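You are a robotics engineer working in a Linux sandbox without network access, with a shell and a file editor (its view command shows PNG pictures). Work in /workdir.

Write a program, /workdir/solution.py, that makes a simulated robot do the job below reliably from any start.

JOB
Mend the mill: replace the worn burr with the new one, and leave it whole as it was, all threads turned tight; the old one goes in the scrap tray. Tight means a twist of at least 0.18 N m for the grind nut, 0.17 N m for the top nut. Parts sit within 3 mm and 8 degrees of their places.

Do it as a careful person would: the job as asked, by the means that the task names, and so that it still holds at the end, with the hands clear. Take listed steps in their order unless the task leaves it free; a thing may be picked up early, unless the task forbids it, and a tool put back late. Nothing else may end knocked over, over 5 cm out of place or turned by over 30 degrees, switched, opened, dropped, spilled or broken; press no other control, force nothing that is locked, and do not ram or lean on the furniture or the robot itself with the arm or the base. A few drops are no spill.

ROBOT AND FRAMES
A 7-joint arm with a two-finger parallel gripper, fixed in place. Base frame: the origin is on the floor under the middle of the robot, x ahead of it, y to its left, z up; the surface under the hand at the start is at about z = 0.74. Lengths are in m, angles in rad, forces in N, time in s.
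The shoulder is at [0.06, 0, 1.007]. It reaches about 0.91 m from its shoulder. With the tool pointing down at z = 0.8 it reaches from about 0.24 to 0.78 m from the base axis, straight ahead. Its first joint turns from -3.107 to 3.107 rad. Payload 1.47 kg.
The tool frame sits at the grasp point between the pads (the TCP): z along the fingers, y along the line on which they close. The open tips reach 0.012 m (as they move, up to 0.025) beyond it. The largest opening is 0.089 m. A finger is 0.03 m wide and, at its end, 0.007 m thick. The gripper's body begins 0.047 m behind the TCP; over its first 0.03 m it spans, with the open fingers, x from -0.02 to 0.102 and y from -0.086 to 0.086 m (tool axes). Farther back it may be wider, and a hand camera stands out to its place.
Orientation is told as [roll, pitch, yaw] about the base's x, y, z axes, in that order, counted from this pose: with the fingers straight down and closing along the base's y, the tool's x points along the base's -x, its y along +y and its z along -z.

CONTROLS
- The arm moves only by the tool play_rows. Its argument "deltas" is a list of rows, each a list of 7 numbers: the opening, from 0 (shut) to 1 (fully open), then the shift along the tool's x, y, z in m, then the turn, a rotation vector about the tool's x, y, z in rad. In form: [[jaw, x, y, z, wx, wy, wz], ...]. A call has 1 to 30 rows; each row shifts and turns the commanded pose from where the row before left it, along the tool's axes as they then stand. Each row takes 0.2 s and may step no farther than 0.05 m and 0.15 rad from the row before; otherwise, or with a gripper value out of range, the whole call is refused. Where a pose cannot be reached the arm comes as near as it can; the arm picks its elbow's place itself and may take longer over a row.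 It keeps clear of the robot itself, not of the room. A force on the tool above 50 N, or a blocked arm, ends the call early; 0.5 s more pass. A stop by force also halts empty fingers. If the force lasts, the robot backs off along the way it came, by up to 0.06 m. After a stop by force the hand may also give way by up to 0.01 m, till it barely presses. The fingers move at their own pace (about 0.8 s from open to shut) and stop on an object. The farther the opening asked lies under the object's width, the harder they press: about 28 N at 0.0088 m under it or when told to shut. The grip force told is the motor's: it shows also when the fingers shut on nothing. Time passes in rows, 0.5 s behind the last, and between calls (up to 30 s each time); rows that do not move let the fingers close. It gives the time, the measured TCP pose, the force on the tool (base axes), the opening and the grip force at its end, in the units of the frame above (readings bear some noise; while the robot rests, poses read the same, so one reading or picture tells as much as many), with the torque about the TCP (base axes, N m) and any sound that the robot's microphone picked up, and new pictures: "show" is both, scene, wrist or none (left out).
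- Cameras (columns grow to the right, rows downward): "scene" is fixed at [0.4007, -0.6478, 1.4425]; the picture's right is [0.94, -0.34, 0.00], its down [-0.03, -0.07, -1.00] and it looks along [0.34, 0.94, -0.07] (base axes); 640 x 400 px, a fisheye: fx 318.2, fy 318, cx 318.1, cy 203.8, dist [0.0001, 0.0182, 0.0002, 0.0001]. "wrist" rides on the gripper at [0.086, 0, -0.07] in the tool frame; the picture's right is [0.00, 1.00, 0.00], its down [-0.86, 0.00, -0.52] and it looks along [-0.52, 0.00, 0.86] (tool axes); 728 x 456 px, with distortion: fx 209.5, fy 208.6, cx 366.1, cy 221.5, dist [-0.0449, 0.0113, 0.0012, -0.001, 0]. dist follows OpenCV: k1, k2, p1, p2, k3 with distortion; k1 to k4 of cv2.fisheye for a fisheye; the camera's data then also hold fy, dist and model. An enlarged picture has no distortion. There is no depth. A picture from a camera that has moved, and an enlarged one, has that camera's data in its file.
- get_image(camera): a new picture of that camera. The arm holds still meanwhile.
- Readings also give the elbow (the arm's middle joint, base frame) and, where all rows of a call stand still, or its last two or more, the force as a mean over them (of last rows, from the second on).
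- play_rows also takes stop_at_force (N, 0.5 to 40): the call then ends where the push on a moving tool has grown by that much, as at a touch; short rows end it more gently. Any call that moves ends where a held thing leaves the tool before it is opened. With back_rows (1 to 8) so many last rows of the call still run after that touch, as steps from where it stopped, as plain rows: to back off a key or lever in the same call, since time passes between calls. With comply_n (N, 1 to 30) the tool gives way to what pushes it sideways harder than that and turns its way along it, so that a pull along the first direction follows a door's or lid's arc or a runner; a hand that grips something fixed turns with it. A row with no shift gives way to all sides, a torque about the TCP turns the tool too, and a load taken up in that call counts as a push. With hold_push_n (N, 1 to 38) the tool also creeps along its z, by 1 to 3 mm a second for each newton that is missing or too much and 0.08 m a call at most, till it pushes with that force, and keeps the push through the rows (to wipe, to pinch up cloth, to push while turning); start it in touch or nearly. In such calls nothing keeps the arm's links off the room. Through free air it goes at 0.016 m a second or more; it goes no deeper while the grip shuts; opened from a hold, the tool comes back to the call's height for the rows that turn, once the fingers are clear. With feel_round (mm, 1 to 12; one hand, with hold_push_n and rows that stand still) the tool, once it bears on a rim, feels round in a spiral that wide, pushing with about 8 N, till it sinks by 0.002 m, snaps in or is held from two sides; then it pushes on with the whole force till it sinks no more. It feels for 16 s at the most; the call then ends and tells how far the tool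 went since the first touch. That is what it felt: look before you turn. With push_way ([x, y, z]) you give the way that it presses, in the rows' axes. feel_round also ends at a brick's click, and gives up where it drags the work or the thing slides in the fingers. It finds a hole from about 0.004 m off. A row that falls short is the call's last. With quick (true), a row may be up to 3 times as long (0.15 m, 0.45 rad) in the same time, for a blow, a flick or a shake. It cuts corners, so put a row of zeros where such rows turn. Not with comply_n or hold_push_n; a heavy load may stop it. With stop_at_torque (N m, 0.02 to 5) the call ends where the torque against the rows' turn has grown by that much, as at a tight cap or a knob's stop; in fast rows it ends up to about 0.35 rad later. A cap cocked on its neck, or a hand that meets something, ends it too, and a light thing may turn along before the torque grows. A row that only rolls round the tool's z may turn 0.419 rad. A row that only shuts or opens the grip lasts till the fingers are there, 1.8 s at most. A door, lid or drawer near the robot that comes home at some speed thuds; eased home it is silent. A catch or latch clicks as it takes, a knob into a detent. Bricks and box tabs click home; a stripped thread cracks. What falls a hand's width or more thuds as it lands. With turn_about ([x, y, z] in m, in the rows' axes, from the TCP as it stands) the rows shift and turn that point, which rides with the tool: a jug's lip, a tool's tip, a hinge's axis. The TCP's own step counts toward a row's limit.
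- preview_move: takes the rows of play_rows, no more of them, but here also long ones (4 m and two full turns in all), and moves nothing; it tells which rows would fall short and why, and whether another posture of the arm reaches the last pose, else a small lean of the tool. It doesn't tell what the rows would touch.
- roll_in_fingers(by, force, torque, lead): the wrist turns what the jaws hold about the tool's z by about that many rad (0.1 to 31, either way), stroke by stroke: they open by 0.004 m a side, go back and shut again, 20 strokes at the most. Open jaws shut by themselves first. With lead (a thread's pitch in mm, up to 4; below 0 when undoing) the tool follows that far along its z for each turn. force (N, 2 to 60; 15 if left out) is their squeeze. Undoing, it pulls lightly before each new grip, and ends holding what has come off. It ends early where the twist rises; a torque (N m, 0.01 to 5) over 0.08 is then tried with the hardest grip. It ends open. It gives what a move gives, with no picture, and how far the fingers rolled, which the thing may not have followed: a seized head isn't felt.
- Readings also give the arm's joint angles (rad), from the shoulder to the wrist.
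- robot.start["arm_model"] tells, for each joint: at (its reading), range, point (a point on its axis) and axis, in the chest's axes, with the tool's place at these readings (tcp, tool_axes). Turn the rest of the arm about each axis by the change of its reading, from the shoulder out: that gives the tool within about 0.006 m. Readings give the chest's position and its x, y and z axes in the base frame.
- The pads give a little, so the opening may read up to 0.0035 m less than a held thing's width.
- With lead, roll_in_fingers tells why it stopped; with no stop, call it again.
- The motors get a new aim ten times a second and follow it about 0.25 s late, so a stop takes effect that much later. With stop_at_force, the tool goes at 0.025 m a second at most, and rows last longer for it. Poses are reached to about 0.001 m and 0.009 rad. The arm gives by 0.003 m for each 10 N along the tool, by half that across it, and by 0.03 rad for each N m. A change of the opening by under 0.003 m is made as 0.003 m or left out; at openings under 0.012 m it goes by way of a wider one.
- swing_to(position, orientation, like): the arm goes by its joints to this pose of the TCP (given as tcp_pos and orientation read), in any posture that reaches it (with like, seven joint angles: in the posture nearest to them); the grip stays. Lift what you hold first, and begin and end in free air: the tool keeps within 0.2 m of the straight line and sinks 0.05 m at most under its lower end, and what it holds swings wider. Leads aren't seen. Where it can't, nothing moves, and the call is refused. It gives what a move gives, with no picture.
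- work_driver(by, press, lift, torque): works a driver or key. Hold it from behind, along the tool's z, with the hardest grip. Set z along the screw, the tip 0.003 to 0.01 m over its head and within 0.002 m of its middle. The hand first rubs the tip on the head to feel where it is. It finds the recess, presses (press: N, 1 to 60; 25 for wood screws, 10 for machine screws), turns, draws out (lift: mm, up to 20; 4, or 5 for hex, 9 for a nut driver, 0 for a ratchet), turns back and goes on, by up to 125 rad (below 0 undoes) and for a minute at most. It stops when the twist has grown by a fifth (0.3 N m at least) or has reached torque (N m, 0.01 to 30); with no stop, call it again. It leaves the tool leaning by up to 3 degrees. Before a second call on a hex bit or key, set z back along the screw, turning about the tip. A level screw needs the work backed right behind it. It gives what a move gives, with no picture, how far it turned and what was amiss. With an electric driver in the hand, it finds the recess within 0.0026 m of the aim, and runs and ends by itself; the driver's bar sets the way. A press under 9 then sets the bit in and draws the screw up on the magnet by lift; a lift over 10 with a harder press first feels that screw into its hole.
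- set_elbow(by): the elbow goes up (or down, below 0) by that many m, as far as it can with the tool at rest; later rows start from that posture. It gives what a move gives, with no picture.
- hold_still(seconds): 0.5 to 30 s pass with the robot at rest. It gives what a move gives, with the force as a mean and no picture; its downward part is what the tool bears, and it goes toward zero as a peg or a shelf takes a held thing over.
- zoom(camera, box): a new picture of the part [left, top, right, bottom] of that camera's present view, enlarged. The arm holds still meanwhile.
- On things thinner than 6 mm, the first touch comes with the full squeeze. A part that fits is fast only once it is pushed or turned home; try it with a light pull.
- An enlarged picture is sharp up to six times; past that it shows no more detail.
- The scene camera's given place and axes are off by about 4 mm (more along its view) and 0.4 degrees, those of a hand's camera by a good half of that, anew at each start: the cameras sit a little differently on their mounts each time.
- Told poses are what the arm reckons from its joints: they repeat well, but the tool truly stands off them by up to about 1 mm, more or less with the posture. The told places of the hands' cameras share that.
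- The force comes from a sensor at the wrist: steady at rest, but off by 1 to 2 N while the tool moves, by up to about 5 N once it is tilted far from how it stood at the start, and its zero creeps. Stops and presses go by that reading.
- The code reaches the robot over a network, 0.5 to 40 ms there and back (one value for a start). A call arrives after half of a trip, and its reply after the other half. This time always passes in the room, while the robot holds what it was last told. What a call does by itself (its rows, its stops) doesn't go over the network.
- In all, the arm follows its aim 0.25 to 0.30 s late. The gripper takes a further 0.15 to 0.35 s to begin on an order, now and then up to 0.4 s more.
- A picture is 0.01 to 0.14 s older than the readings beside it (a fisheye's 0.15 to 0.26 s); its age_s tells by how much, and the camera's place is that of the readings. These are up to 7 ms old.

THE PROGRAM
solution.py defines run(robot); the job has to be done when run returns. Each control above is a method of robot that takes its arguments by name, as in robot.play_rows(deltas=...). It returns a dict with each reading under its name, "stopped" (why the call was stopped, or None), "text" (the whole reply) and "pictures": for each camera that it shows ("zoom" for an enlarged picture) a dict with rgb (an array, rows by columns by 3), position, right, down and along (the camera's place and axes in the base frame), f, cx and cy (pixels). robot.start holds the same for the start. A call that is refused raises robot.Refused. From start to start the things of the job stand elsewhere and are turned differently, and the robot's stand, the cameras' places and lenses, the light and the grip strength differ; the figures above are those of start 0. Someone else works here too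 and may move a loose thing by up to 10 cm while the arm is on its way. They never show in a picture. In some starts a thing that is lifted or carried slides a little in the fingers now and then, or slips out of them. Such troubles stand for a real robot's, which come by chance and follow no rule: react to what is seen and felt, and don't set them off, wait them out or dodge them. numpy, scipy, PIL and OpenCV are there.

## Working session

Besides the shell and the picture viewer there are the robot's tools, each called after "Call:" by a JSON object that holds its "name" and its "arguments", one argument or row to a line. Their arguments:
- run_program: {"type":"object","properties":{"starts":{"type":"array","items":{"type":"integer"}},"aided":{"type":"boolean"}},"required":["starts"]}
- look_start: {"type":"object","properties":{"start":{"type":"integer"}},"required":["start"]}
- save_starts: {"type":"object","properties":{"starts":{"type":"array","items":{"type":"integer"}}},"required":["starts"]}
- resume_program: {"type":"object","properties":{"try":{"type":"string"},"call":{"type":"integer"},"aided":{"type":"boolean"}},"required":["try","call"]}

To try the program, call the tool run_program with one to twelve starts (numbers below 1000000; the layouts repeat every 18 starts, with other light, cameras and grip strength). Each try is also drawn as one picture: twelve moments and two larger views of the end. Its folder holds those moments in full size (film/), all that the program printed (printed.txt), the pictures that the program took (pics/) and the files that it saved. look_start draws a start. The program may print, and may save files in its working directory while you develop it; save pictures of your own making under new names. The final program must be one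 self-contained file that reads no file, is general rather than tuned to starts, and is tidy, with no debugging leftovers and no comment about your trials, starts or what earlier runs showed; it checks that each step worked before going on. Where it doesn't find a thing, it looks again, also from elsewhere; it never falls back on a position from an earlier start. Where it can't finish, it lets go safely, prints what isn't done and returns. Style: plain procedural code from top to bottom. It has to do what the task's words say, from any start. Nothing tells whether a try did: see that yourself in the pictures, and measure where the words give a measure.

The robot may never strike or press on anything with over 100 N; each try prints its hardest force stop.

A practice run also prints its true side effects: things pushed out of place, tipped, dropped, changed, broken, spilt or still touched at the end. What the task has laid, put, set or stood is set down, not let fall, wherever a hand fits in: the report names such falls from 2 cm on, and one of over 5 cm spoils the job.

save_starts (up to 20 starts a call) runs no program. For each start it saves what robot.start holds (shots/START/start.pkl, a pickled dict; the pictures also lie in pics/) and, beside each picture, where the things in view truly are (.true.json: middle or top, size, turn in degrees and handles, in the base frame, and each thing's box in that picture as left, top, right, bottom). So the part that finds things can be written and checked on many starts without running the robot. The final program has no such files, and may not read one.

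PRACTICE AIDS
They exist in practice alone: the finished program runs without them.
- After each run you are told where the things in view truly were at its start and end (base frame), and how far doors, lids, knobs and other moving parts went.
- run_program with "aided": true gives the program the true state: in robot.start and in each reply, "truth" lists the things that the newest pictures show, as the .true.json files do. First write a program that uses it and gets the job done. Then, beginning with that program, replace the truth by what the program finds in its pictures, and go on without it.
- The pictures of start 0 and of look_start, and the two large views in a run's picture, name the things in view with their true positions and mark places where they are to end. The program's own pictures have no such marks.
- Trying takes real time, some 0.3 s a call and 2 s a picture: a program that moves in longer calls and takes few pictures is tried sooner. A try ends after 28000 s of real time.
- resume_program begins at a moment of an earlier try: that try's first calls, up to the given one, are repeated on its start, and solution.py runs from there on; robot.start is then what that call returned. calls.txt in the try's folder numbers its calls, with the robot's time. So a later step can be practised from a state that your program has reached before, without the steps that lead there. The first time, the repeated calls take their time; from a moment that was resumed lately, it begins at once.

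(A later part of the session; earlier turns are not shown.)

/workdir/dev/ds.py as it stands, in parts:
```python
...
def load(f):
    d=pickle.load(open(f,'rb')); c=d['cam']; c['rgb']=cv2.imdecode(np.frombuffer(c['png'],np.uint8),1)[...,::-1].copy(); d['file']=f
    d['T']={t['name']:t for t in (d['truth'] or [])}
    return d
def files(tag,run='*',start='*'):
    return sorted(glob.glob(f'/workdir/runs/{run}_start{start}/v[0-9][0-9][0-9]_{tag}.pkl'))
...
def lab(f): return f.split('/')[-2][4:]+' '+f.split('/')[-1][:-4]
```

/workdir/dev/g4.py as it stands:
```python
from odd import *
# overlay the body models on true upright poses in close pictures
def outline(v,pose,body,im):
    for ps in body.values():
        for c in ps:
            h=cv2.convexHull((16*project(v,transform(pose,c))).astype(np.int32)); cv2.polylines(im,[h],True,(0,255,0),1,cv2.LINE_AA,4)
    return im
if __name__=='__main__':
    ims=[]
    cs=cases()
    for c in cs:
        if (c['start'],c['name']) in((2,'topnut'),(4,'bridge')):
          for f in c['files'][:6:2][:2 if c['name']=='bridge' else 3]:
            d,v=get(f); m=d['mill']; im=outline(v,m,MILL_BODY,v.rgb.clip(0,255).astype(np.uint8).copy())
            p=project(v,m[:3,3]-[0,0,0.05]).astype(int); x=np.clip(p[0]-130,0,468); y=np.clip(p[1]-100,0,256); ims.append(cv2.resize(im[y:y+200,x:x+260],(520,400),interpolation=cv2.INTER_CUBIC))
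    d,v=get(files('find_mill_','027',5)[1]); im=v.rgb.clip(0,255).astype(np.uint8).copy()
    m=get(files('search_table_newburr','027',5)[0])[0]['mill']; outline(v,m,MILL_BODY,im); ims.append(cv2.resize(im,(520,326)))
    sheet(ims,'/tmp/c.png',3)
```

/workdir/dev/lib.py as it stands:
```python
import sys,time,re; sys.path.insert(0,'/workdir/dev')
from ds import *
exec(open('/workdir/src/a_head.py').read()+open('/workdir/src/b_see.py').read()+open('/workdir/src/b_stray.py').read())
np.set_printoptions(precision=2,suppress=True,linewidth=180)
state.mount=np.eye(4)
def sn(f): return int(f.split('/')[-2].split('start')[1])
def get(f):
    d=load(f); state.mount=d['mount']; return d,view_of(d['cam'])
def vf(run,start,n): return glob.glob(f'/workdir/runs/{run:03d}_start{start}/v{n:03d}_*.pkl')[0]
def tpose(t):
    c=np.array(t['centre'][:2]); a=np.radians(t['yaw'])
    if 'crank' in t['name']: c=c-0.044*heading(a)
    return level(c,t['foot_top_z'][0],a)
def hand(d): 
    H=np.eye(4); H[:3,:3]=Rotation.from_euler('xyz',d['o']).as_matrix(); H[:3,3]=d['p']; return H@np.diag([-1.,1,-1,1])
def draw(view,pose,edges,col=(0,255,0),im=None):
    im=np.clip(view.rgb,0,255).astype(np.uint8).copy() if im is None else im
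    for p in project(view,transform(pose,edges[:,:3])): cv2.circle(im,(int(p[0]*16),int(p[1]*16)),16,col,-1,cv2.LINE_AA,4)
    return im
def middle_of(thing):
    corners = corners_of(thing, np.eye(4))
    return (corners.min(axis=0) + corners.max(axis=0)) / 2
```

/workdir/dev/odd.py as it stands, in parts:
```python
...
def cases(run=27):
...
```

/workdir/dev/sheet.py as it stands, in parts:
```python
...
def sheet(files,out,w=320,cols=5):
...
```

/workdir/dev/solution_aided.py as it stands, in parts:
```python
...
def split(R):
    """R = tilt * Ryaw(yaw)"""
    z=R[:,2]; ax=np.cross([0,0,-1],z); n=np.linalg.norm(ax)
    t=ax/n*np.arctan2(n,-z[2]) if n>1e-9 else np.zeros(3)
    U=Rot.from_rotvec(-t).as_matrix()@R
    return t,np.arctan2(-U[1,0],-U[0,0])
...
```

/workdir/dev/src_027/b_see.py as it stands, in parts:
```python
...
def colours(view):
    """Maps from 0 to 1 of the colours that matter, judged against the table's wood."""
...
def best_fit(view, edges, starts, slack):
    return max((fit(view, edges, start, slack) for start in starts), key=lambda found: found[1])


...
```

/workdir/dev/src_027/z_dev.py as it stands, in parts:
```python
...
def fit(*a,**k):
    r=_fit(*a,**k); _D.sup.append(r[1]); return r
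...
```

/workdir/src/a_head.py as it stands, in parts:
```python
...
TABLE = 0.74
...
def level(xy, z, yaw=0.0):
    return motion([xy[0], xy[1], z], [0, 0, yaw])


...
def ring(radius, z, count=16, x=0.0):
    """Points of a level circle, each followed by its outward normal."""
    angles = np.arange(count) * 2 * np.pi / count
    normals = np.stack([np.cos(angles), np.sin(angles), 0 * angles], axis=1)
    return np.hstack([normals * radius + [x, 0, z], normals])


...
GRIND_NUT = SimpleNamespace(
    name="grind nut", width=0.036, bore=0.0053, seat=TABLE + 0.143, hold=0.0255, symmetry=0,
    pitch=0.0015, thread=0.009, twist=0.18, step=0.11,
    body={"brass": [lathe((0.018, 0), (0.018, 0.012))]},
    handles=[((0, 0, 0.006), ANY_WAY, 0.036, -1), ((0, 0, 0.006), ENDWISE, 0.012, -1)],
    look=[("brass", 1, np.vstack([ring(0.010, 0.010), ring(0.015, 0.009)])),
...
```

```bash
cd /workdir; cat dev/g5.py dev/ds.py dev/g9.py; for s in 200 201 202 203; do echo == $s; grep -E "INJECT|PLAN|SET|inspect|Failed|END|Covered" runs/028_start$s/log.txt | cut -c1-230 | head -70; done
```

```text
from odd import *
from g4 import outline
PN={'crank':CRANK,'bridge':BRIDGE,'topnut':TOP_NUT,'grindnut':GRIND_NUT,'newburr':NEW_BURR,'wornburr':WORN_BURR}
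def setup(c):
    T={}
    for f in sorted(glob.glob(os.path.dirname(c['files'][0])+'/v*.pkl')):
        if f>c['files'][-1]: break
        if f>=c['files'][0][:-len(c['files'][0].split('/')[-1])]+'v%03d'%(int(c['files'][0].split('/')[-1][1:4])-8):
            T.update({t['name']:t for t in pickle.load(open(f,'rb'))['truth'] or []})
    vs=[get(f)[1] for f in c['files'][1::2]]; state.mill=get(c['files'][0])[0]['mill']
    for n,p in PN.items():
        t=T.get(NM[n]); p.pose=motion([5,5,0])
        if t:
            p.pose=level(t['centre'],t['centre'][2],np.radians(t['yaw']))@motion(-middle_of(p))
    return vs
if __name__=='__main__':
    ims=[];L=[]; rng=np.random.default_rng(0)
    for c in cases():
        if not c['truth'] or (len(sys.argv)>1 and c['name'] not in sys.argv[1:]): continue
        vs=setup(c); p=PN[c['name']]; t=c['truth']; ce=np.array(t['centre']); t0=time.time()
        pose,q=find_attitude(vs,p,ce[:2]+rng.normal(0,0.004,2),TABLE if ce[2]<0.8 else RIM-0.024)
        print(f"{c['start']:2d} {c['name']:9s} tilt {t['tilt']:3d} est {np.degrees(np.arccos(pose[2,2])):5.0f} yaw {t['yaw']:5.0f} {np.degrees(yaw_of(pose)):5.0f} err {(transform(pose,middle_of(p))-ce)*1000} low {1000*(corners_of(p,pose)[:,2].min()-TABLE):.1f} q {q:.2f} {time.time()-t0:.0f}s",flush=True)
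        v=vs[1]; im=outline(v,pose,p.body,v.rgb.clip(0,255).astype(np.uint8).copy()); h=110 if not p.symmetry else 190; ims.append(cv2.resize(im[228-h:228+h,364-h:364+h],(220,220),interpolation=cv2.INTER_AREA)); L.append(f"{c['start']} {c['name']}")
    sheet(ims,'/tmp/c.png',7,None,L)
import pickle,glob,cv2,numpy as np,os
def load(f):
    d=pickle.load(open(f,'rb')); c=d['cam']; c['rgb']=cv2.imdecode(np.frombuffer(c['png'],np.uint8),1)[...,::-1].copy(); d['file']=f
    d['T']={t['name']:t for t in (d['truth'] or [])}
    return d
def files(tag,run='*',start='*'):
    return sorted(glob.glob(f'/workdir/runs/{run}_start{start}/v[0-9][0-9][0-9]_{tag}.pkl'))
def sheet(ims,out,cols,w=None,labels=None):
    o=[]
    for k,im in enumerate(ims):
        im=np.ascontiguousarray(im[...,::-1] if im.ndim==3 else cv2.cvtColor(im,cv2.COLOR_GRAY2BGR))
        if w: im=cv2.resize(im,(w,int(im.shape[0]*w/im.shape[1])),interpolation=cv2.INTER_AREA)
        if labels: cv2.putText(im,labels[k],(3,12),0,0.45,(0,255,255),1)
        o.append(im)
    H=max(i.shape[0] for i in o);W=max(i.shape[1] for i in o); rows=(len(o)+cols-1)//cols
    s=np.zeros((rows*H,cols*W,3),np.uint8)
    for k,i in enumerate(o): s[k//cols*H:k//cols*H+i.shape[0],k%cols*W:k%cols*W+i.shape[1]]=i
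    cv2.imwrite(out,s)
def lab(f): return f.split('/')[-2][4:]+' '+f.split('/')[-1][:-4]
from lib import *
ims=[];L=[]
for s,ns in ((202,(55,56,57,63,64,65)),(200,(154,155,156,128,129,130)),(203,(160,161,162))):
  for n in ns:
    f=vf(28,s,n); d=load(f); ims.append(d['cam']['rgb']); L.append(lab(f))
sheet(ims,'/tmp/c.png',3,520,L)
== 200
 156.5 c117    INJECT top nut [0.558 0.078]
 204.2 c150     = inspect top nut,..,0.841 -> (<0.6063,0.0870,0.8535 y84.4 t86.6>,0.2894)
 333.4 c219     = inspect top nut,..,0.841 -> (<0.6242,0.0876,0.8533 y-84.3 t80.5>,0.2947)
 333.4 c219     PLAN top nut est [0.615 0.086 0.855] tilt 81 TRUTH [0.615, 0.085, 0.853] tilt 90 yaw 84.0 v57 | pitch -0.72 lean -0.38 w 0.025 room -0.0500
 333.4 c219    ! take_fallen Covered()
 333.4 c219   ! recover Covered()
 363.1 c241    INJECT crank [0.508 0.076]
 409.2 c273     = inspect crank,..,0.74 -> (<0.5515,0.0129,0.7542 y-99.6 t83.5>,0.6595)
 409.2 c273     PLAN crank est [ 0.517 -0.068  0.753] tilt 97 TRUTH [0.525, -0.028, 0.754] tilt 74 yaw -97.0 v70 | pitch -0.29 lean -0.01 w 0.025 room 0.0028
 442.3 c288    SET <0.4377,0.0785,0.7440 y-166.5 t14.3> q [-0.154, 0.485, -0.372, 2.272, 0.84, 1.55, -2.946]
 600.9 c404    INJECT grind nut [0.63  0.077]
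 671.1 c454     = inspect grind nut,..,0.841 -> (<0.6612,0.0682,0.8561 y29.0 t6.8>,0.4852)
 671.1 c454     PLAN grind nut est [0.661 0.067 0.85 ] tilt 173 TRUTH [0.662, 0.067, 0.849] tilt 6 yaw -66.0 v105 | pitch -0.58 lean -0.11 w 0.036 room -0.0140
 671.1 c454    ! take_fallen Covered()
 671.1 c454   ! recover Covered()
 698.9 c475    INJECT bridge [0.618 0.064]
 816.8 c553     = inspect bridge,..,0.74 -> (<0.7618,0.2662,0.7572 y87.8 t10.4>,0.6128)
 816.8 c553     PLAN bridge est [0.76  0.266 0.766] tilt 10 TRUTH [0.675, 0.092, 0.865] tilt 171 yaw -64.0 v133 | pitch -0.18 lean -0.16 w 0.022 room 0.0076
 956.0 c634     = inspect bridge,..,0.865 -> (<0.6778,0.0763,0.8935 y58.5 t56.9>,0.1844)
 956.0 c634     PLAN bridge est [0.671 0.079 0.898] tilt 57 TRUTH [0.675, 0.092, 0.865] tilt 171 yaw -64.0 v156 | pitch -0.18 lean -0.49 w 0.022 room -0.0021
1076.4 c713     = inspect bridge,..,0.74 -> (<0.1186,0.4784,1.0475 y-93.4 t20.3>,0.6027)
1076.4 c713     PLAN bridge est [0.12  0.476 1.039] tilt 160 TRUTH [0.675, 0.092, 0.865] tilt 171 yaw -64.0 v179 | pitch -0.82 lean -0.20 w 0.022 room 0.2572
1167.2 c763     = inspect bridge,..,0.74 -> (<0.7667,0.3224,0.7817 y-98.0 t27.0>,0.5808)
1167.2 c763     PLAN bridge est [0.763 0.321 0.79 ] tilt 27 TRUTH [0.675, 0.092, 0.865] tilt 171 yaw -64.0 v191 | pitch -0.37 lean 0.01 w 0.022 room 0.0444
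1309.9 c845     = inspect bridge,..,0.865 -> (<0.6546,0.0944,0.8934 y33.7 t22.2>,0.1683)
1309.9 c845     PLAN bridge est [0.652 0.092 0.902] tilt 22 TRUTH [0.675, 0.092, 0.865] tilt 171 yaw -64.0 v214 | pitch -0.01 lean -0.01 w 0.022 room 0.0312
1500.7 c959     = inspect bridge,..,0.865 -> (<0.6543,0.0932,0.8986 y34.1 t22.5>,0.168)
1500.7 c959     PLAN bridge est [0.657 0.096 0.89 ] tilt 157 TRUTH [0.675, 0.092, 0.865] tilt 171 yaw -64.0 v247 | pitch 0.34 lean -0.07 w 0.022 room 0.0137
1693.8 c1073    = inspect bridge,..,0.865 -> (<0.6794,0.0761,0.8998 y61.2 t59.8>,0.1873)
1693.8 c1073    PLAN bridge est [0.672 0.078 0.904] tilt 60 TRUTH [0.675, 0.092, 0.865] tilt 171 yaw -64.0 v280 | pitch 0.26 lean -0.09 w 0.022 room 0.0445
1870.6 c1181    = inspect bridge,..,0.865 -> (<0.6795,0.0765,0.8950 y-122.5 t59.4>,0.1843)
1870.6 c1181    PLAN bridge est [0.672 0.079 0.9  ] tilt 59 TRUTH [0.675, 0.092, 0.865] tilt 171 yaw -64.0 v312 | pitch -0.31 lean -0.49 w 0.022 room -0.0051
1888.1 c1189 ! handle Failed('the bridge could not be taken')
1891.1 c1192 END mill truth [0.635, 0.08] z0.74 y-90.0 t0 (v313) crank truth [0.3957, 0.0706] z0.739 y-166.0 t1 (v313) top nut truth [0.615, 0.086] z0.838 y84.0 t90 (v313) grind nut truth [0.662, 0.068] z0.84 y-66.0 t7 (v313) brid
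== 201
 187.4 c139    INJECT crank [ 0.525 -0.082]
 234.8 c174     = inspect crank,..,0.74 -> (<0.4515,-0.0646,0.7511 y-32.3 t80.0>,0.5423)
 234.8 c174     PLAN crank est [ 0.535 -0.093  0.753] tilt 80 TRUTH [0.497, -0.073, 0.754] tilt 74 yaw -32.0 v42 | pitch 0.20 lean -0.02 w 0.025 room 0.0060
 268.7 c189    SET <0.5078,-0.1512,0.7457 y159.4 t25.4> q [0.068, 0.604, 0.225, 2.028, -0.913, 1.564, 2.789]
 437.4 c304    INJECT grind nut [0.478 0.154]
 575.0 c415     INJECT new burr [0.616 0.097]
 643.0 c470     = inspect new burr,..,0.74 -> (<0.5210,0.1916,0.7753 y-82.4 t1.8>,0.6551)
 643.0 c470     PLAN new burr est [0.521 0.191 0.758] tilt 178 TRUTH [0.52, 0.192, 0.757] tilt 180 yaw -171.0 v104 | pitch -0.71 lean -0.01 w 0.034 room 0.0026
 683.9 c485    SET <0.4920,-0.2759,0.7588 y12.5 t71.6> q [0.08, 1.201, -0.456, 1.056, -0.386, 1.754, 2.342]
 737.0 c523     = inspect new burr,..,0.74 -> (<0.4887,-0.2800,0.7573 y-60.8 t78.1>,0.5508)
 737.0 c523     PLAN new burr est [ 0.474 -0.288  0.754] tilt 102 TRUTH [0.473, -0.287, 0.753] tilt 102 yaw 122.0 v116 | pitch -0.28 lean 0.01 w 0.021 room 0.0021
 773.5 c538    SET <0.4883,-0.2788,0.7488 y-55.1 t20.3> q [-0.068, 1.127, -0.176, 1.054, -0.604, 1.838, 2.431]
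 860.5 c602     INJECT bridge [0.537 0.269]
 938.7 c665     INJECT grind nut [0.473 0.158]
 987.0 c702     = inspect grind nut,..,0.74 -> (<0.4761,0.2606,0.7586 y99.0 t89.6>,0.7278)
 987.0 c702     PLAN grind nut est [0.482 0.262 0.759] tilt 90 TRUTH [0.481, 0.261, 0.758] tilt 90 yaw -81.0 v156 | pitch -0.36 lean -0.01 w 0.036 room 0.0014
1021.6 c717    SET <0.4660,0.1997,0.7555 y32.2 t2.9> q [1.054, 0.738, -0.075, 1.819, -0.85, 1.471, 2.628]
3411.7 c2028 ! handle Failed('the grind nut does not stay where it is put')
3414.1 c2031 END mill truth [0.635, 0.03] z0.74 y-90.0 t0 (v391) crank truth [0.4645, -0.1394] z0.739 y165.0 t1 (v391) top nut truth [0.394, 0.02] z0.74 y-19.0 t0 (v391) grind nut truth [0.636, 0.03] z0.883 y-86.0 t180 (v391) brid
== 202
 156.4 c117    INJECT top nut [ 0.551 -0.053]
 205.4 c149     = inspect top nut,..,0.74 -> (<0.6929,-0.2778,0.7402 y13.3 t0.9>,0.6028)
 205.4 c149     PLAN top nut est [ 0.693 -0.278  0.75 ] tilt 1 TRUTH [0.693, -0.278, 0.749] tilt 0 yaw -132.0 v35 | pitch -0.01 lean -0.00 w 0.025 room 0.0014
 243.3 c165    SET <0.5154,-0.0897,0.7423 y42.1 t0.2> q [-0.278, 0.222, 0.082, 2.255, -0.033, 0.667, 1.976]
 301.1 c216    INJECT crank [0.492 0.065]
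 350.9 c254     = inspect crank,..,0.74 -> (<0.5863,0.1052,0.7599 y-98.5 t11.6>,0.6449)
 350.9 c254     PLAN crank est [0.575 0.018 0.755] tilt 168 TRUTH [0.58, 0.059, 0.748] tilt 165 yaw -98.0 v57 | pitch 0.75 lean 0.08 w 0.014 room 0.0023
 415.6 c296     = inspect crank,..,0.74 -> (<0.6911,-0.2030,0.7510 y83.4 t86.6>,0.05086)
 438.6 c308     = inspect crank,..,0.74 -> (<0.8711,0.3055,0.8441 y108.8 t7.7>,0.4622)
 438.6 c308     ! plan_grip Failed('the crank is out of reach')
 438.6 c308    ! take_fallen Failed('the crank is out of reach')
 438.6 c308   ! recover Failed('the crank is out of reach')
 438.6 c308  ! handle Failed('the crank is out of reach')
 443.5 c310  END mill truth [0.685, 0.08] z0.74 y-90.0 t0 (v71) crank truth [0.5861, 0.1026] z0.716 y-98.0 t165 (v71) top nut truth [0.516, -0.09] z0.74 y-102.0 t0 (v71) grind nut truth [0.685, 0.08] z0.883 y-90.0 t0 (v71) bridge 
== 203
 161.2 c117    INJECT top nut [0.549 0.027]
 208.9 c149     = inspect top nut,..,0.74 -> (<0.5822,-0.0473,0.7599 y179.2 t84.8>,0.06965)
 231.1 c161     = inspect top nut,..,0.841 -> (<0.6215,0.0105,0.8562 y-67.6 t75.4>,0.4184)
 231.1 c161     PLAN top nut est [0.613 0.007 0.859] tilt 75 TRUTH [0.618, 0.009, 0.851] tilt 164 yaw 79.0 v38 | pitch 0.10 lean -0.40 w 0.025 room -0.0110
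 231.1 c161    ! take_fallen Covered()
 231.1 c161   ! recover Covered()
 532.6 c377     = inspect top nut,..,0.841 -> (<0.6133,0.0050,0.8606 y-39.3 t14.1>,0.5393)
 532.6 c377     PLAN top nut est [0.615 0.006 0.851] tilt 166 TRUTH [0.616, 0.007, 0.851] tilt 164 yaw 79.0 v85 | pitch -0.68 lean -0.06 w 0.025 room 0.0021
 570.7 c393    SET <0.5710,0.3143,0.7684 y29.5 t88.6> q [0.803, 1.21, 0.384, 1.012, -1.262, 1.829, 2.4]
 627.4 c431     = inspect top nut,..,0.74 -> (<0.5768,0.3161,0.7525 y32.7 t89.7>,0.7201)
 627.4 c431     PLAN top nut est [0.582 0.308 0.752] tilt 90 TRUTH [0.584, 0.309, 0.752] tilt 90 yaw -147.0 v97 | pitch -0.08 lean -0.05 w 0.025 room 0.0020
 662.5 c446    SET <0.5723,0.3113,0.7547 y15.5 t20.2> q [1.094, 1.164, -0.208, 1.068, -0.791, 1.578, 2.29]
 784.1 c544     INJECT new burr [0.527 0.166]
 832.5 c581     = inspect new burr,..,0.74 -> (<0.5177,0.2433,0.7570 y175.2 t78.6>,0.6354)
 832.5 c581     PLAN new burr est [0.519 0.26  0.754] tilt 101 TRUTH [0.521, 0.26, 0.754] tilt 102 yaw -11.0 v131 | pitch -0.27 lean -0.03 w 0.021 room 0.0018
 868.7 c596    SET <0.3347,-0.1378,0.7486 y-35.5 t19.8> q [0.503, 0.443, -0.272, 2.302, -0.677, 1.377, 2.763]
 958.1 c660     INJECT bridge [0.575 0.067]
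1025.3 c713     = inspect bridge,..,0.74 -> (<0.4942,0.0734,0.7525 y-129.2 t85.2>,0.5988)
1025.3 c713     PLAN bridge est [0.501 0.068 0.752] tilt 95 TRUTH [0.504, 0.067, 0.751] tilt 90 yaw -129.0 v162 | pitch 0.15 lean 0.52 w 0.022 room -0.0078
1095.6 c758     = inspect bridge,..,0.74 -> (<0.4994,0.0789,0.7525 y-124.9 t87.4>,0.5568)
1095.6 c758     PLAN bridge est [0.507 0.074 0.752] tilt 93 TRUTH [0.509, 0.074, 0.751] tilt 90 yaw -125.0 v173 | pitch 0.11 lean 0.54 w 0.022 room -0.0141
1166.4 c804     = inspect bridge,..,0.74 -> (<0.4983,0.0869,0.7524 y59.7 t88.3>,0.5712)
1166.4 c804     PLAN bridge est [0.506 0.082 0.752] tilt 92 TRUTH [0.508, 0.083, 0.751] tilt 90 yaw -120.0 v184 | pitch 0.09 lean 0.54 w 0.022 room -0.0169
1471.1 c1012    INJECT top nut [0.582 0.27 ]
1627.0 c1124 END mill truth [0.635, 0.03] z0.74 y-90.0 t0 (v248) crank truth [0.6347, 0.0303] z0.898 y-58.0 t0 (v248) top nut truth [0.635, 0.03] z0.91 y-106.0 t0 (v248) grind nut truth [0.635, 0.03] z0.883 y71.0 t0 (v248) bridge 
```

```bash
cd /workdir; grep -nE "grind nut" runs/028_start201/log.txt | cut -c1-190 | sed -n 1,75p
```

```text
93: 304.1 c218  > handle grind nut,park
94: 304.1 c218   > search_shaft grind nut
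96: 312.2 c225    = sight grind nut -> <0.6358,0.0297,0.8837 y90.0 t0.3> sup 0.66 v50 truth [0.635, 0.03] z0.883 y-90.0 t0 (v50)
97: 312.2 c225   > take_off grind nut
98: 312.2 c225    > grip_on_shaft grind nut
100: 320.7 c233      = sight grind nut -> <0.6362,0.0298,0.8832 y-114.5 t0.2> sup 0.67 v52 truth [0.635, 0.03] z0.883 y-90.0 t0 (v52)
101: 320.7 c233     = close_on grind nut,<0.0000,0.0000,0.0255 y0.0 t0.0> -> True
102: 320.7 c233    > unscrew grind nut
103: 324.6 c236     = sight grind nut -> <0.6358,0.0293,0.8837 y120.3 t0.2> sup 0.66 v53 truth [0.635, 0.03] z0.884 y145.0 t0 (v53)
104: 336.6 c242     = sight grind nut -> <0.6359,0.0298,0.8848 y120.4 t0.2> sup 0.71 v54 truth [0.635, 0.03] z0.885 y18.0 t0 (v54)
105: 348.1 c248     = sight grind nut -> <0.6359,0.0294,0.8858 y120.4 t0.1> sup 0.71 v55 truth [0.635, 0.03] z0.886 y-106.0 t0 (v55)
106: 358.3 c254     = sight grind nut -> <0.6361,0.0292,0.8867 y120.4 t0.3> sup 0.72 v56 truth [0.635, 0.03] z0.887 y129.0 t0 (v56)
107: 368.0 c260     = sight grind nut -> <0.6360,0.0292,0.8875 y120.4 t0.2> sup 0.68 v57 truth [0.635, 0.03] z0.888 y5.0 t0 (v57)
108: 378.2 c266     = sight grind nut -> <0.6360,0.0296,0.8885 y120.4 t0.4> sup 0.69 v58 truth [0.635, 0.03] z0.889 y-121.0 t0 (v58)
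109: 388.0 c272     = sight grind nut -> <0.6360,0.0291,0.8896 y120.4 t0.3> sup 0.71 v59 truth [0.635, 0.03] z0.89 y114.0 t0 (v59)
110: 398.5 c278     = sight grind nut -> <0.6358,0.0295,0.8909 y120.4 t0.1> sup 0.68 v60 truth [0.635, 0.03] z0.891 y-11.0 t0 (v60)
112: 411.1 c286     = sight grind nut -> <0.6360,0.0295,0.8919 y120.4 t0.2> sup 0.76 v61 truth [0.635, 0.03] z0.892 y-136.0 t0 (v61)
114: 423.4 c294     = sight grind nut -> <0.6361,0.0291,0.8931 y120.4 t0.5> sup 0.75 v62 truth [0.635, 0.03] z0.893 y99.0 t0 (v62)
117: 429.4 c298   > park grind nut
118: 429.4 c298    = free_spot grind nut -> [0.4459, 0.1795]
120: 437.4 c304    INJECT grind nut [0.478 0.154]
121: 437.4 c304   ! park Slipped('injected: grind nut')
122: 437.4 c304   > search_from grind nut,[0.4465, 0.1781],0
124: 444.5 c310    = sight grind nut -> <0.4701,0.1810,0.7403 y0.0 t0.1> sup 0.99 v64 truth [0.469, 0.181] z0.74 y122.0 t0 (v64)
125: 444.5 c310   > pick_up grind nut
126: 444.5 c310    = choose_grip grind nut -> <0.0000,0.0000,0.0255 y30.0 t0.0>
127: 450.3 c316    = sight grind nut -> <0.4708,0.1808,0.7400 y-0.0 t0.2> sup 0.89 v65 truth [0.469, 0.181] z0.74 y122.0 t0 (v65)
128: 454.6 c320    = sight grind nut -> <0.4705,0.1808,0.7402 y-0.0 t0.2> sup 0.90 v66 truth [0.469, 0.181] z0.74 y122.0 t0 (v66)
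129: 457.3 c323     = sight grind nut -> <0.4704,0.1807,0.7402 y0.0 t0.2> sup 0.86 v67 truth [0.469, 0.181] z0.74 y122.0 t0 (v67)
130: 457.3 c323    = close_on grind nut,<0.0000,0.0000,0.0255 y30.0 t0.0> -> True
131: 458.9 c324   > park grind nut
132: 458.9 c324    = free_spot grind nut -> [0.4459, 0.1795]
133: 463.1 c328    = sight grind nut -> <0.4460,0.1792,0.9396 y-4.9 t0.4> sup 0.85 v68 truth [0.445, 0.179] z0.939 y117.0 t0 (v68)
288: 909.9 c640  > handle grind nut,refit
289: 909.9 c640   > search_from grind nut,[0.4461, 0.1794],0
291: 915.7 c645    = sight grind nut -> <0.4460,0.1797,0.7405 y0.0 t0.0> sup 0.98 v141 truth [0.445, 0.18] z0.74 y118.0 t0 (v141)
292: 915.7 c645   > pick_up grind nut
293: 915.7 c645    = choose_grip grind nut -> <0.0000,0.0000,0.0255 y30.0 t0.0>
294: 921.8 c651    = sight grind nut -> <0.4462,0.1796,0.7400 y-0.0 t0.2> sup 0.89 v142 truth [0.445, 0.18] z0.74 y118.0 t0 (v142)
295: 926.3 c655    = sight grind nut -> <0.4460,0.1795,0.7402 y-0.0 t0.1> sup 0.94 v143 truth [0.445, 0.18] z0.74 y118.0 t0 (v143)
296: 929.6 c658     = sight grind nut -> <0.4461,0.1795,0.7401 y-0.0 t0.2> sup 0.89 v144 truth [0.445, 0.179] z0.74 y117.0 t0 (v144)
297: 929.6 c658    = close_on grind nut,<0.0000,0.0000,0.0255 y30.0 t0.0> -> True
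298: 931.3 c659   > refit grind nut
299: 931.3 c659    > put_on grind nut
301: 938.7 c665     INJECT grind nut [0.473 0.158]
302: 938.7 c665    ! put_on Slipped('injected: grind nut')
303: 938.7 c665   ! refit Slipped('injected: grind nut')
304: 938.7 c665   > search_from grind nut,[0.5023, 0.1331],0
306: 942.7 c671    = sight grind nut -> None sup 0.22 v146 truth [0.481, 0.261] z0.738 y-81.0 t90 (v146)
308: 942.7 c671   > search_from grind nut,[0.5023, 0.1331],1.6
310: 948.1 c676    = sight grind nut -> None sup 0.25 v148 truth [0.481, 0.261] z0.738 y-81.0 t90 (v148)
312: 948.1 c676   > search_from grind nut,[0.5023, 0.1331],-1.6
314: 955.6 c681    = sight grind nut -> None sup 0.16 v150 truth [0.481, 0.261] z0.738 y-81.0 t90 (v150)
316: 955.6 c681   > recover grind nut
317: 955.6 c681    > find_fallen grind nut
318: 987.0 c702     = inspect grind nut,..,0.74 -> (<0.4761,0.2606,0.7586 y99.0 t89.6>,0.7278)
319: 987.0 c702    > take_fallen grind nut
320: 987.0 c702     = plan_grip grind nut -> (<-0.0056,0.0000,0.0142 y-92.7 t68.8>,0.036,0.001362)
321: 987.0 c702     PLAN grind nut est [0.482 0.262 0.759] tilt 90 TRUTH [0.481, 0.261, 0.758] tilt 90 yaw -81.0 v156 | pitch -0.36 lean -0.01 w 0.036 room 0.0014
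323:1005.5 c710    > set_upright grind nut
324:1005.5 c710     = free_spot grind nut -> [0.4659, 0.1996]
326:1021.6 c717   > search_from grind nut,[0.466, 0.1997],0
328:1029.3 c723    = sight grind nut -> <0.4670,0.1988,0.7407 y0.0 t0.0> sup 0.64 v158 truth [0.466, 0.199] z0.74 y123.0 t180 (v158)
329:1029.3 c723   > pick_up grind nut
330:1029.3 c723    = choose_grip grind nut -> <0.0000,0.0000,0.0255 y30.0 t0.0>
331:1035.1 c729    = sight grind nut -> <0.4671,0.1984,0.7399 y-0.0 t0.1> sup 0.53 v159 truth [0.466, 0.199] z0.74 y123.0 t180 (v159)
332:1039.5 c733    = sight grind nut -> <0.4670,0.1983,0.7399 y-0.0 t0.1> sup 0.56 v160 truth [0.466, 0.199] z0.74 y123.0 t180 (v160)
333:1042.8 c736     = sight grind nut -> <0.4670,0.1981,0.7399 y0.0 t0.1> sup 0.52 v161 truth [0.466, 0.198] z0.74 y123.0 t180 (v161)
334:1042.8 c736    = close_on grind nut,<0.0000,0.0000,0.0255 y30.0 t0.0> -> True
335:1044.5 c737   > refit grind nut
336:1044.5 c737    > put_on grind nut
338:1051.7 c743     = sight grind nut -> <0.6352,0.0293,0.9399 y90.5 t0.2> sup 0.52 v163 truth [0.634, 0.03] z0.94 y-147.0 t180 (v163)
340:1060.1 c746    > start_thread grind nut
341:1067.7 c749     = sight grind nut -> <0.6361,0.0293,0.8855 y-144.4 t0.5> sup 0.57 v164 truth [0.635, 0.029] z0.885 y-22.0 t180 (v164)
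342:1067.7 c749    > run_down grind nut
```

```bash
cd /workdir/dev; cat > g9.py <<'E'
from lib import *
ims=[];L=[]
for s,ns in ((201,(141,142,143,158,159,160,154,155,156)),):
  for n in ns:
    f=vf(28,s,n); d=load(f); im=d['cam']['rgb']; h,w=im.shape[:2]; ims.append(im[:,max(0,w//2-h//2):w//2+h//2]); L.append(lab(f))
sheet(ims,'/tmp/c.png',3,420,L)
E
python g9.py
```

```text
(no output)
```

View /tmp/c.png

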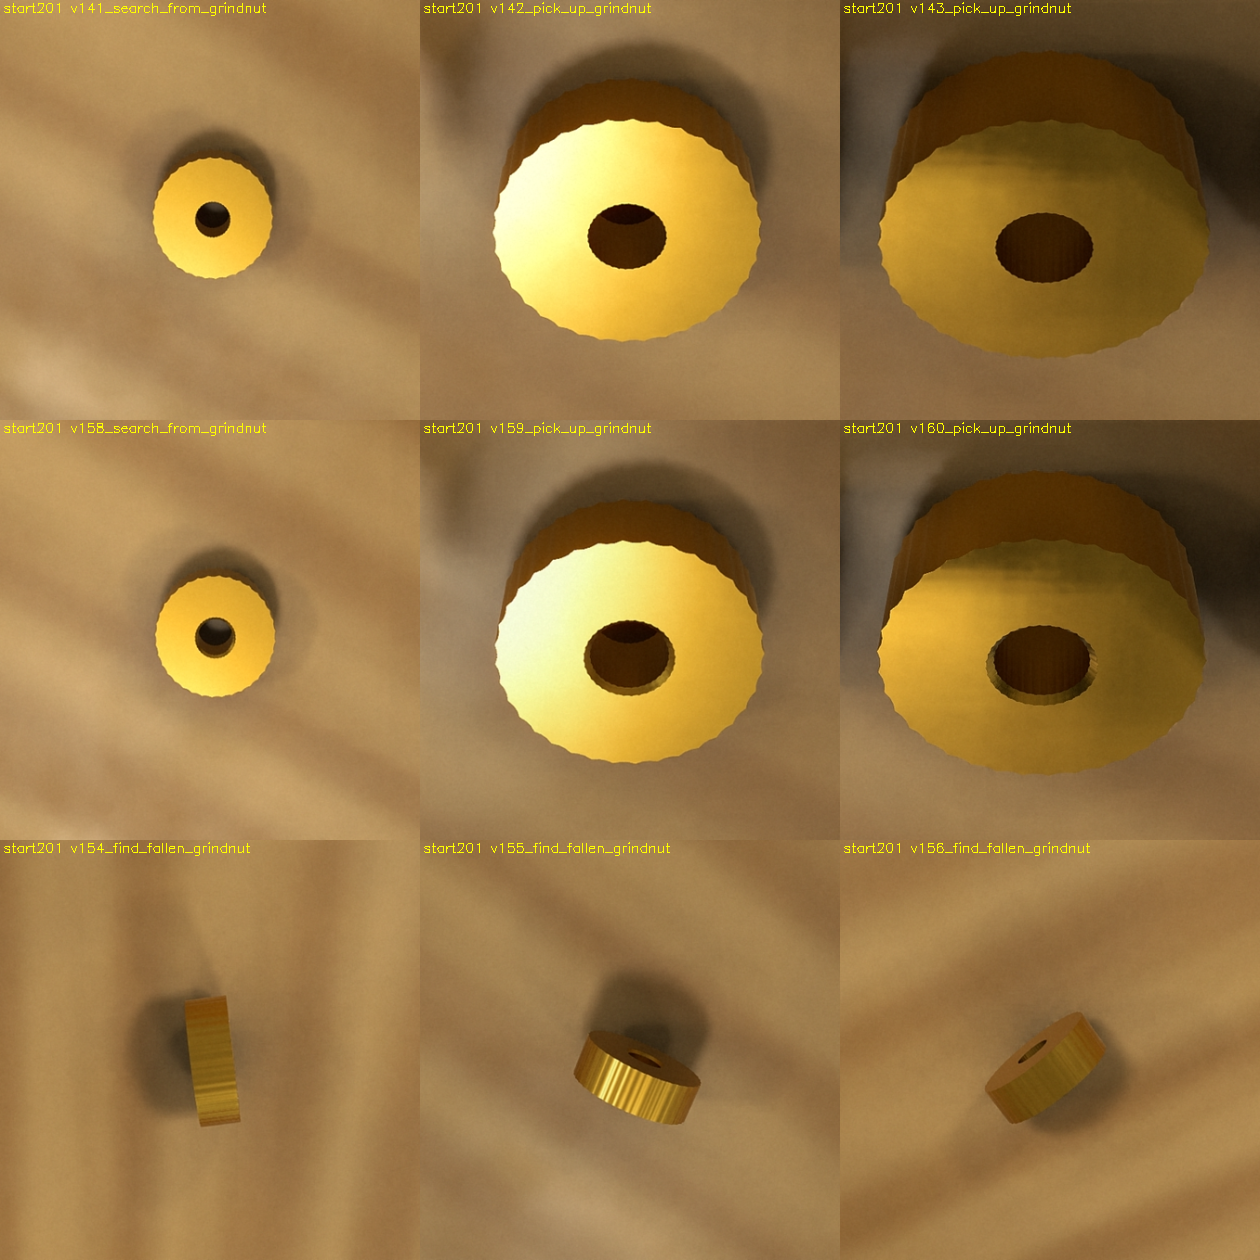

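```bash
cd /workdir/runs; for d in 01[7-9]_* 02[0-8]_*; do f=$d/log.txt; [ -f $f ] && grep -H -E "slipped out" $f | grep -v injected | head -1 | cut -c1-150; done; for d in 026_*; do echo $d $(grep -c . $d/printed.txt) $(grep -i slip $d/printed.txt | head -3); done; ls 026_start103 | head -20
```

```text
019_start1/log.txt: 337.0 c228   ! lift_off Slipped('the bridge has slipped out of the fingers')
020_start1/log.txt: 541.1 c413    ! put_on Slipped('the grind nut slipped out of the fingers')
020_start11/log.txt: 455.3 c330   ! pick_up Slipped('the new burr slipped out of the fingers')
020_start7/log.txt: 577.1 c454    ! put_on Slipped('the grind nut slipped out of the fingers')
024_start3/log.txt: 143.0 c107   ! park Slipped('the top nut slipped out of the fingers')
028_start203/log.txt:1115.2 c769    ! take_fallen Slipped('the bridge slipped out of the fingers')
026_start100 1
026_start101 1
026_start102 1
026_start103 12 the top nut slipped out of the fingers; looking for it
026_start104 3 the bridge slipped out of the fingers; looking for it the bridge slipped out of the fingers; looking for it
026_start105 1
026_start106 1
026_start107 2 the crank slipped out of the fingers; looking for it
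026_start108 1
026_start109 1
026_start110 7 the new burr slipped out of the fingers; looking for it
026_start111 1
calls.txt
film
film.png
pics
printed.txt
solution.py
```

```bash
cd /workdir/dev; cat > g10.py <<'E'
from lib import *
C=np.vstack([ring(0.018,0.012,60),ring(0.0061,0.012,36)])
p=GRIND_NUT; sl=[0.005,0.005,0.001,0.005,0.01,1e-6]
fs=[f for r in (20,23,25,27,28) for t in ('pick_up_grindnut','search_from_grindnut','search_table_grindnut') for f in files(t,f'{r:03d}')]
out=[]
for f in fs:
    d=pickle.load(open(f,'rb'))
    if d['cam'].get('dist') is not None: continue
    d,v=get(f); t=d['T'].get('grind nut')
    if not t or t['centre'][2]>0.75: continue
    st=[level(np.array(t['centre'][:2])+[x,y],TABLE) for x,y in ((0,0),(0.002,0),(0,0.002),(-0.002,0),(0,-0.002))]
    pose,s=best_fit(v,p.edges,st,sl); s2=fit(v,C,pose,sl)[1]
    out.append((t['tilt'],d['tag'][:4],s,s2))
for tilt in (0,180):
  for tag in ('pick','sear'):
    a=np.array([(s,s2) for t,g,s,s2 in out if abs(t-tilt)<5 and g==tag])
    if len(a): print(tilt,tag,len(a),'s',a[:,0].min(),a[:,0].max(),'s2',a[:,1].min(),a[:,1].max(),'diff',np.sort(a[:,1]-a[:,0])[[0,1,len(a)//2,-2,-1]] if len(a)>3 else a)
E
time python g10.py
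```

```text
0 pick 134 s 0.0 0.9583333333333334 s2 0.0 0.5625 diff [-0.53 -0.5  -0.38  0.    0.  ]
0 sear 53 s 0.3333333333333333 1.0 s2 0.1875 0.625 diff [-0.38 -0.38 -0.36 -0.2  -0.15]
180 pick 3 s 0.5208333333333334 0.5625 s2 0.8541666666666666 0.9270833333333334 diff [[0.53 0.93]
 [0.56 0.93]
 [0.52 0.85]]
180 sear 1 s 0.6354166666666666 0.6354166666666666 s2 0.9895833333333334 0.9895833333333334 diff [[0.64 0.99]]
real	0m38.369s
user	0m38.059s
sys	0m0.212s
```

```bash
cd /workdir/dev; cat > cases2.py <<'E'
from g6 import *
def cases28(run=28):
    """groups of three wide or zoom views of find_fallen"""
    out=[]
    for d in sorted(glob.glob(f'/workdir/runs/{run:03d}_start*')):
        fs=sorted(glob.glob(d+'/v*_find_fallen_*.pkl'))
        for i in range(0,len(fs)-2,3):
            g=fs[i:i+3]; name=g[0].split('_find_fallen_')[1][:-4]; ds=[pickle.load(open(f,'rb')) for f in g]
            t=[x for q in ds for x in (q['truth'] or []) if x['name']==NM[name]]
            out.append(dict(files=g,name=name,truth=t[0] if t else None,start=sn(g[0]),wide=ds[0]['cam'].get('dist') is not None,at=np.mean([q['p'] for q in ds],axis=0)[:2]))
    return out
if __name__=='__main__':
    for c in cases28(): print(c['start'],c['files'][0][-30:],c['wide'],c['at'].round(3),c['truth'] and (c['truth']['centre'],c['truth']['tilt']))
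    for c in cases():
        if c['name']=='bridge' and c['truth']: print(c['start'],c['files'][0][-30:],c['truth']['centre'],c['truth']['tilt'])
E
python cases2.py
```

```text
200 00/v031_find_fallen_topnut.pkl True [0.57 0.08] ([0.615, 0.085, 0.853], 90)
200 00/v034_find_fallen_topnut.pkl False [0.61 0.09] ([0.615, 0.085, 0.853], 90)
200 00/v037_find_fallen_topnut.pkl True [0.74 0.06] ([0.615, 0.085, 0.853], 90)
200 00/v040_find_fallen_topnut.pkl True [0.66 0.33] ([0.615, 0.085, 0.853], 90)
200 00/v043_find_fallen_topnut.pkl True [0.4  0.38] ([0.615, 0.085, 0.853], 90)
200 00/v046_find_fallen_topnut.pkl True [0.33 0.13] ([0.615, 0.085, 0.853], 90)
200 00/v049_find_fallen_topnut.pkl True [ 0.4  -0.22] ([0.615, 0.085, 0.853], 90)
200 00/v052_find_fallen_topnut.pkl True [ 0.71 -0.21] ([0.615, 0.085, 0.853], 90)
200 00/v055_find_fallen_topnut.pkl False [0.64 0.08] ([0.615, 0.085, 0.853], 90)
200 200/v065_find_fallen_crank.pkl True [0.52 0.08] ([0.525, -0.028, 0.754], 74)
200 200/v068_find_fallen_crank.pkl False [ 0.52 -0.07] ([0.525, -0.028, 0.754], 74)
200 /v100_find_fallen_grindnut.pkl True [0.64 0.09] ([0.662, 0.067, 0.849], 6)
200 /v103_find_fallen_grindnut.pkl False [0.66 0.07] ([0.662, 0.067, 0.849], 6)
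200 00/v119_find_fallen_bridge.pkl True [0.63 0.08] ([0.675, 0.092, 0.865], 171)
200 00/v122_find_fallen_bridge.pkl True [0.74 0.06] ([0.675, 0.092, 0.865], 171)
200 00/v125_find_fallen_bridge.pkl True [0.67 0.31] ([0.675, 0.092, 0.865], 171)
200 00/v128_find_fallen_bridge.pkl True [0.46 0.38] ([0.675, 0.092, 0.865], 171)
200 00/v131_find_fallen_bridge.pkl False [0.69 0.26] ([0.675, 0.092, 0.865], 171)
200 00/v139_find_fallen_bridge.pkl True [0.69 0.24] ([0.675, 0.092, 0.865], 171)
200 00/v142_find_fallen_bridge.pkl True [0.52 0.5 ] ([0.675, 0.092, 0.865], 171)
200 00/v145_find_fallen_bridge.pkl True [0.41 0.27] ([0.675, 0.092, 0.865], 171)
200 00/v148_find_fallen_bridge.pkl True [ 0.59 -0.04] ([0.675, 0.092, 0.865], 171)
200 00/v151_find_fallen_bridge.pkl True [ 0.74 -0.03] ([0.675, 0.092, 0.865], 171)
200 00/v154_find_fallen_bridge.pkl False [0.64 0.08] ([0.675, 0.092, 0.865], 171)
200 00/v168_find_fallen_bridge.pkl True [0.68 0.08] ([0.675, 0.092, 0.865], 171)
200 00/v171_find_fallen_bridge.pkl True [0.67 0.29] ([0.675, 0.092, 0.865], 171)
200 00/v174_find_fallen_bridge.pkl True [0.5  0.38] ([0.675, 0.092, 0.865], 171)
200 00/v177_find_fallen_bridge.pkl False [0.2  0.49] ([0.675, 0.092, 0.865], 171)
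200 00/v183_find_fallen_bridge.pkl True [0.12 0.48] ([0.675, 0.092, 0.865], 171)
200 00/v186_find_fallen_bridge.pkl True [0.47 0.48] ([0.675, 0.092, 0.865], 171)
200 00/v189_find_fallen_bridge.pkl False [0.67 0.29] ([0.675, 0.092, 0.865], 171)
200 00/v197_find_fallen_bridge.pkl True [0.68 0.28] ([0.675, 0.092, 0.865], 171)
200 00/v200_find_fallen_bridge.pkl True [0.5  0.52] ([0.675, 0.092, 0.865], 171)
200 00/v203_find_fallen_bridge.pkl True [0.42 0.32] ([0.675, 0.092, 0.865], 171)
200 00/v206_find_fallen_bridge.pkl True [0.59 0.02] ([0.675, 0.092, 0.865], 171)
200 00/v209_find_fallen_bridge.pkl True [0.74 0.01] ([0.675, 0.092, 0.865], 171)
200 00/v212_find_fallen_bridge.pkl False [0.64 0.08] ([0.675, 0.092, 0.865], 171)
200 00/v224_find_fallen_bridge.pkl True [0.65 0.1 ] ([0.675, 0.092, 0.865], 171)
200 00/v227_find_fallen_bridge.pkl True [0.74 0.07] ([0.675, 0.092, 0.865], 171)
200 00/v230_find_fallen_bridge.pkl True [0.66 0.31] ([0.675, 0.092, 0.865], 171)
200 00/v233_find_fallen_bridge.pkl True [0.48 0.4 ] ([0.675, 0.092, 0.865], 171)
200 00/v236_find_fallen_bridge.pkl True [0.34 0.11] ([0.675, 0.092, 0.865], 171)
200 00/v239_find_fallen_bridge.pkl True [ 0.48 -0.21] ([0.675, 0.092, 0.865], 171)
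200 00/v242_find_fallen_bridge.pkl True [ 0.72 -0.18] ([0.675, 0.092, 0.865], 171)
200 00/v245_find_fallen_bridge.pkl False [0.64 0.08] ([0.675, 0.092, 0.865], 171)
200 00/v257_find_fallen_bridge.pkl True [0.65 0.09] ([0.675, 0.092, 0.865], 171)
200 00/v260_find_fallen_bridge.pkl True [0.74 0.07] ([0.675, 0.092, 0.865], 171)
200 00/v263_find_fallen_bridge.pkl True [0.67 0.31] ([0.675, 0.092, 0.865], 171)
200 00/v266_find_fallen_bridge.pkl True [0.48 0.4 ] ([0.675, 0.092, 0.865], 171)
200 00/v269_find_fallen_bridge.pkl True [0.34 0.11] ([0.675, 0.092, 0.865], 171)
200 00/v272_find_fallen_bridge.pkl True [ 0.48 -0.21] ([0.675, 0.092, 0.865], 171)
200 00/v275_find_fallen_bridge.pkl True [ 0.72 -0.18] ([0.675, 0.092, 0.865], 171)
200 00/v278_find_fallen_bridge.pkl False [0.64 0.08] ([0.675, 0.092, 0.865], 171)
200 00/v292_find_fallen_bridge.pkl True [0.68 0.08] ([0.675, 0.092, 0.865], 171)
200 00/v295_find_fallen_bridge.pkl True [0.67 0.29] ([0.675, 0.092, 0.865], 171)
200 00/v298_find_fallen_bridge.pkl True [0.5  0.38] ([0.675, 0.092, 0.865], 171)
200 00/v301_find_fallen_bridge.pkl True [0.35 0.08] ([0.675, 0.092, 0.865], 171)
200 00/v304_find_fallen_bridge.pkl True [ 0.5  -0.23] ([0.675, 0.092, 0.865], 171)
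200 00/v307_find_fallen_bridge.pkl True [ 0.71 -0.19] ([0.675, 0.092, 0.865], 171)
200 00/v310_find_fallen_bridge.pkl False [0.64 0.08] ([0.675, 0.092, 0.865], 171)
201 201/v037_find_fallen_crank.pkl True [ 0.5  -0.11] ([0.497, -0.073, 0.754], 74)
201 201/v040_find_fallen_crank.pkl False [ 0.54 -0.09] ([0.497, -0.073, 0.754], 74)
201 1/v099_find_fallen_newburr.pkl True [0.63 0.06] ([0.52, 0.192, 0.757], 180)
201 1/v102_find_fallen_newburr.pkl False [0.51 0.2 ] ([0.52, 0.192, 0.757], 180)
201 1/v111_find_fallen_newburr.pkl True [ 0.49 -0.28] ([0.473, -0.287, 0.753], 102)
201 1/v114_find_fallen_newburr.pkl False [ 0.47 -0.29] ([0.473, -0.287, 0.753], 102)
201 /v151_find_fallen_grindnut.pkl True [0.5  0.13] ([0.481, 0.261, 0.758], 90)
201 /v154_find_fallen_grindnut.pkl False [0.48 0.26] ([0.481, 0.261, 0.758], 90)
202 02/v030_find_fallen_topnut.pkl True [ 0.52 -0.08] ([0.693, -0.278, 0.749], 0)
202 02/v033_find_fallen_topnut.pkl False [ 0.68 -0.27] ([0.693, -0.278, 0.749], 0)
202 202/v052_find_fallen_crank.pkl True [0.45 0.06] ([0.58, 0.059, 0.748], 165)
202 202/v055_find_fallen_crank.pkl False [0.57 0.02] ([0.58, 0.059, 0.748], 165)
202 202/v062_find_fallen_crank.pkl True [0.59 0.1 ] ([0.58, 0.059, 0.748], 165)
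202 202/v065_find_fallen_crank.pkl False [ 0.71 -0.13] ([0.58, 0.059, 0.748], 165)
202 202/v068_find_fallen_crank.pkl False [0.67 0.29] ([0.58, 0.059, 0.748], 165)
203 03/v030_find_fallen_topnut.pkl True [0.56 0.03] ([0.618, 0.009, 0.851], 164)
203 03/v033_find_fallen_topnut.pkl False [ 0.59 -0.01] ([0.618, 0.009, 0.851], 164)
203 03/v036_find_fallen_topnut.pkl False [0.61 0.01] ([0.618, 0.009, 0.851], 164)
203 03/v080_find_fallen_topnut.pkl True [0.62 0.01] ([0.616, 0.007, 0.851], 164)
203 03/v083_find_fallen_topnut.pkl False [0.61 0.01] ([0.616, 0.007, 0.851], 164)
203 03/v092_find_fallen_topnut.pkl True [0.57 0.31] ([0.584, 0.309, 0.752], 90)
203 03/v095_find_fallen_topnut.pkl False [0.58 0.31] ([0.584, 0.309, 0.752], 90)
203 3/v126_find_fallen_newburr.pkl True [0.55 0.14] ([0.521, 0.26, 0.754], 102)
203 3/v129_find_fallen_newburr.pkl False [0.52 0.26] ([0.521, 0.26, 0.754], 102)
203 03/v157_find_fallen_bridge.pkl True [0.61 0.04] ([0.504, 0.067, 0.751], 90)
203 03/v160_find_fallen_bridge.pkl False [0.49 0.07] ([0.504, 0.067, 0.751], 90)
203 03/v168_find_fallen_bridge.pkl True [0.49 0.07] ([0.509, 0.074, 0.751], 90)
203 03/v171_find_fallen_bridge.pkl False [0.5  0.07] ([0.509, 0.074, 0.751], 90)
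203 03/v179_find_fallen_bridge.pkl True [0.5  0.08] ([0.508, 0.083, 0.751], 90)
203 03/v182_find_fallen_bridge.pkl False [0.5  0.08] ([0.508, 0.083, 0.751], 90)
4 027_start4/v064_odd_bridge.pkl [0.661, 0.075, 0.874] 0
6 027_start6/v053_odd_bridge.pkl [0.641, 0.337, 0.754] 60
7 027_start7/v161_odd_bridge.pkl [0.585, 0.21, 0.751] 90
```

```bash
cd /workdir/dev; cat > g9.py <<'E'
from lib import *
ims=[];L=[]
for r,s,ns in ((28,200,(154,155,156)),(27,4,(65,67,69)),(28,200,(131,177,189))):
  for kind in ('rgb','dark'):
   for n in ns:
    f=vf(r,s,n); d,v=get(f)
    ims.append(d['cam']['rgb'] if kind=='rgb' else (np.dstack([colours(v)['dark'],colours(v)['grey'],colours(v)['dark']])*255).astype(np.uint8)); L.append(lab(f))
sheet(ims,'/tmp/c.png',3,400,L)
E
python g9.py
```

```text
(no output)
```

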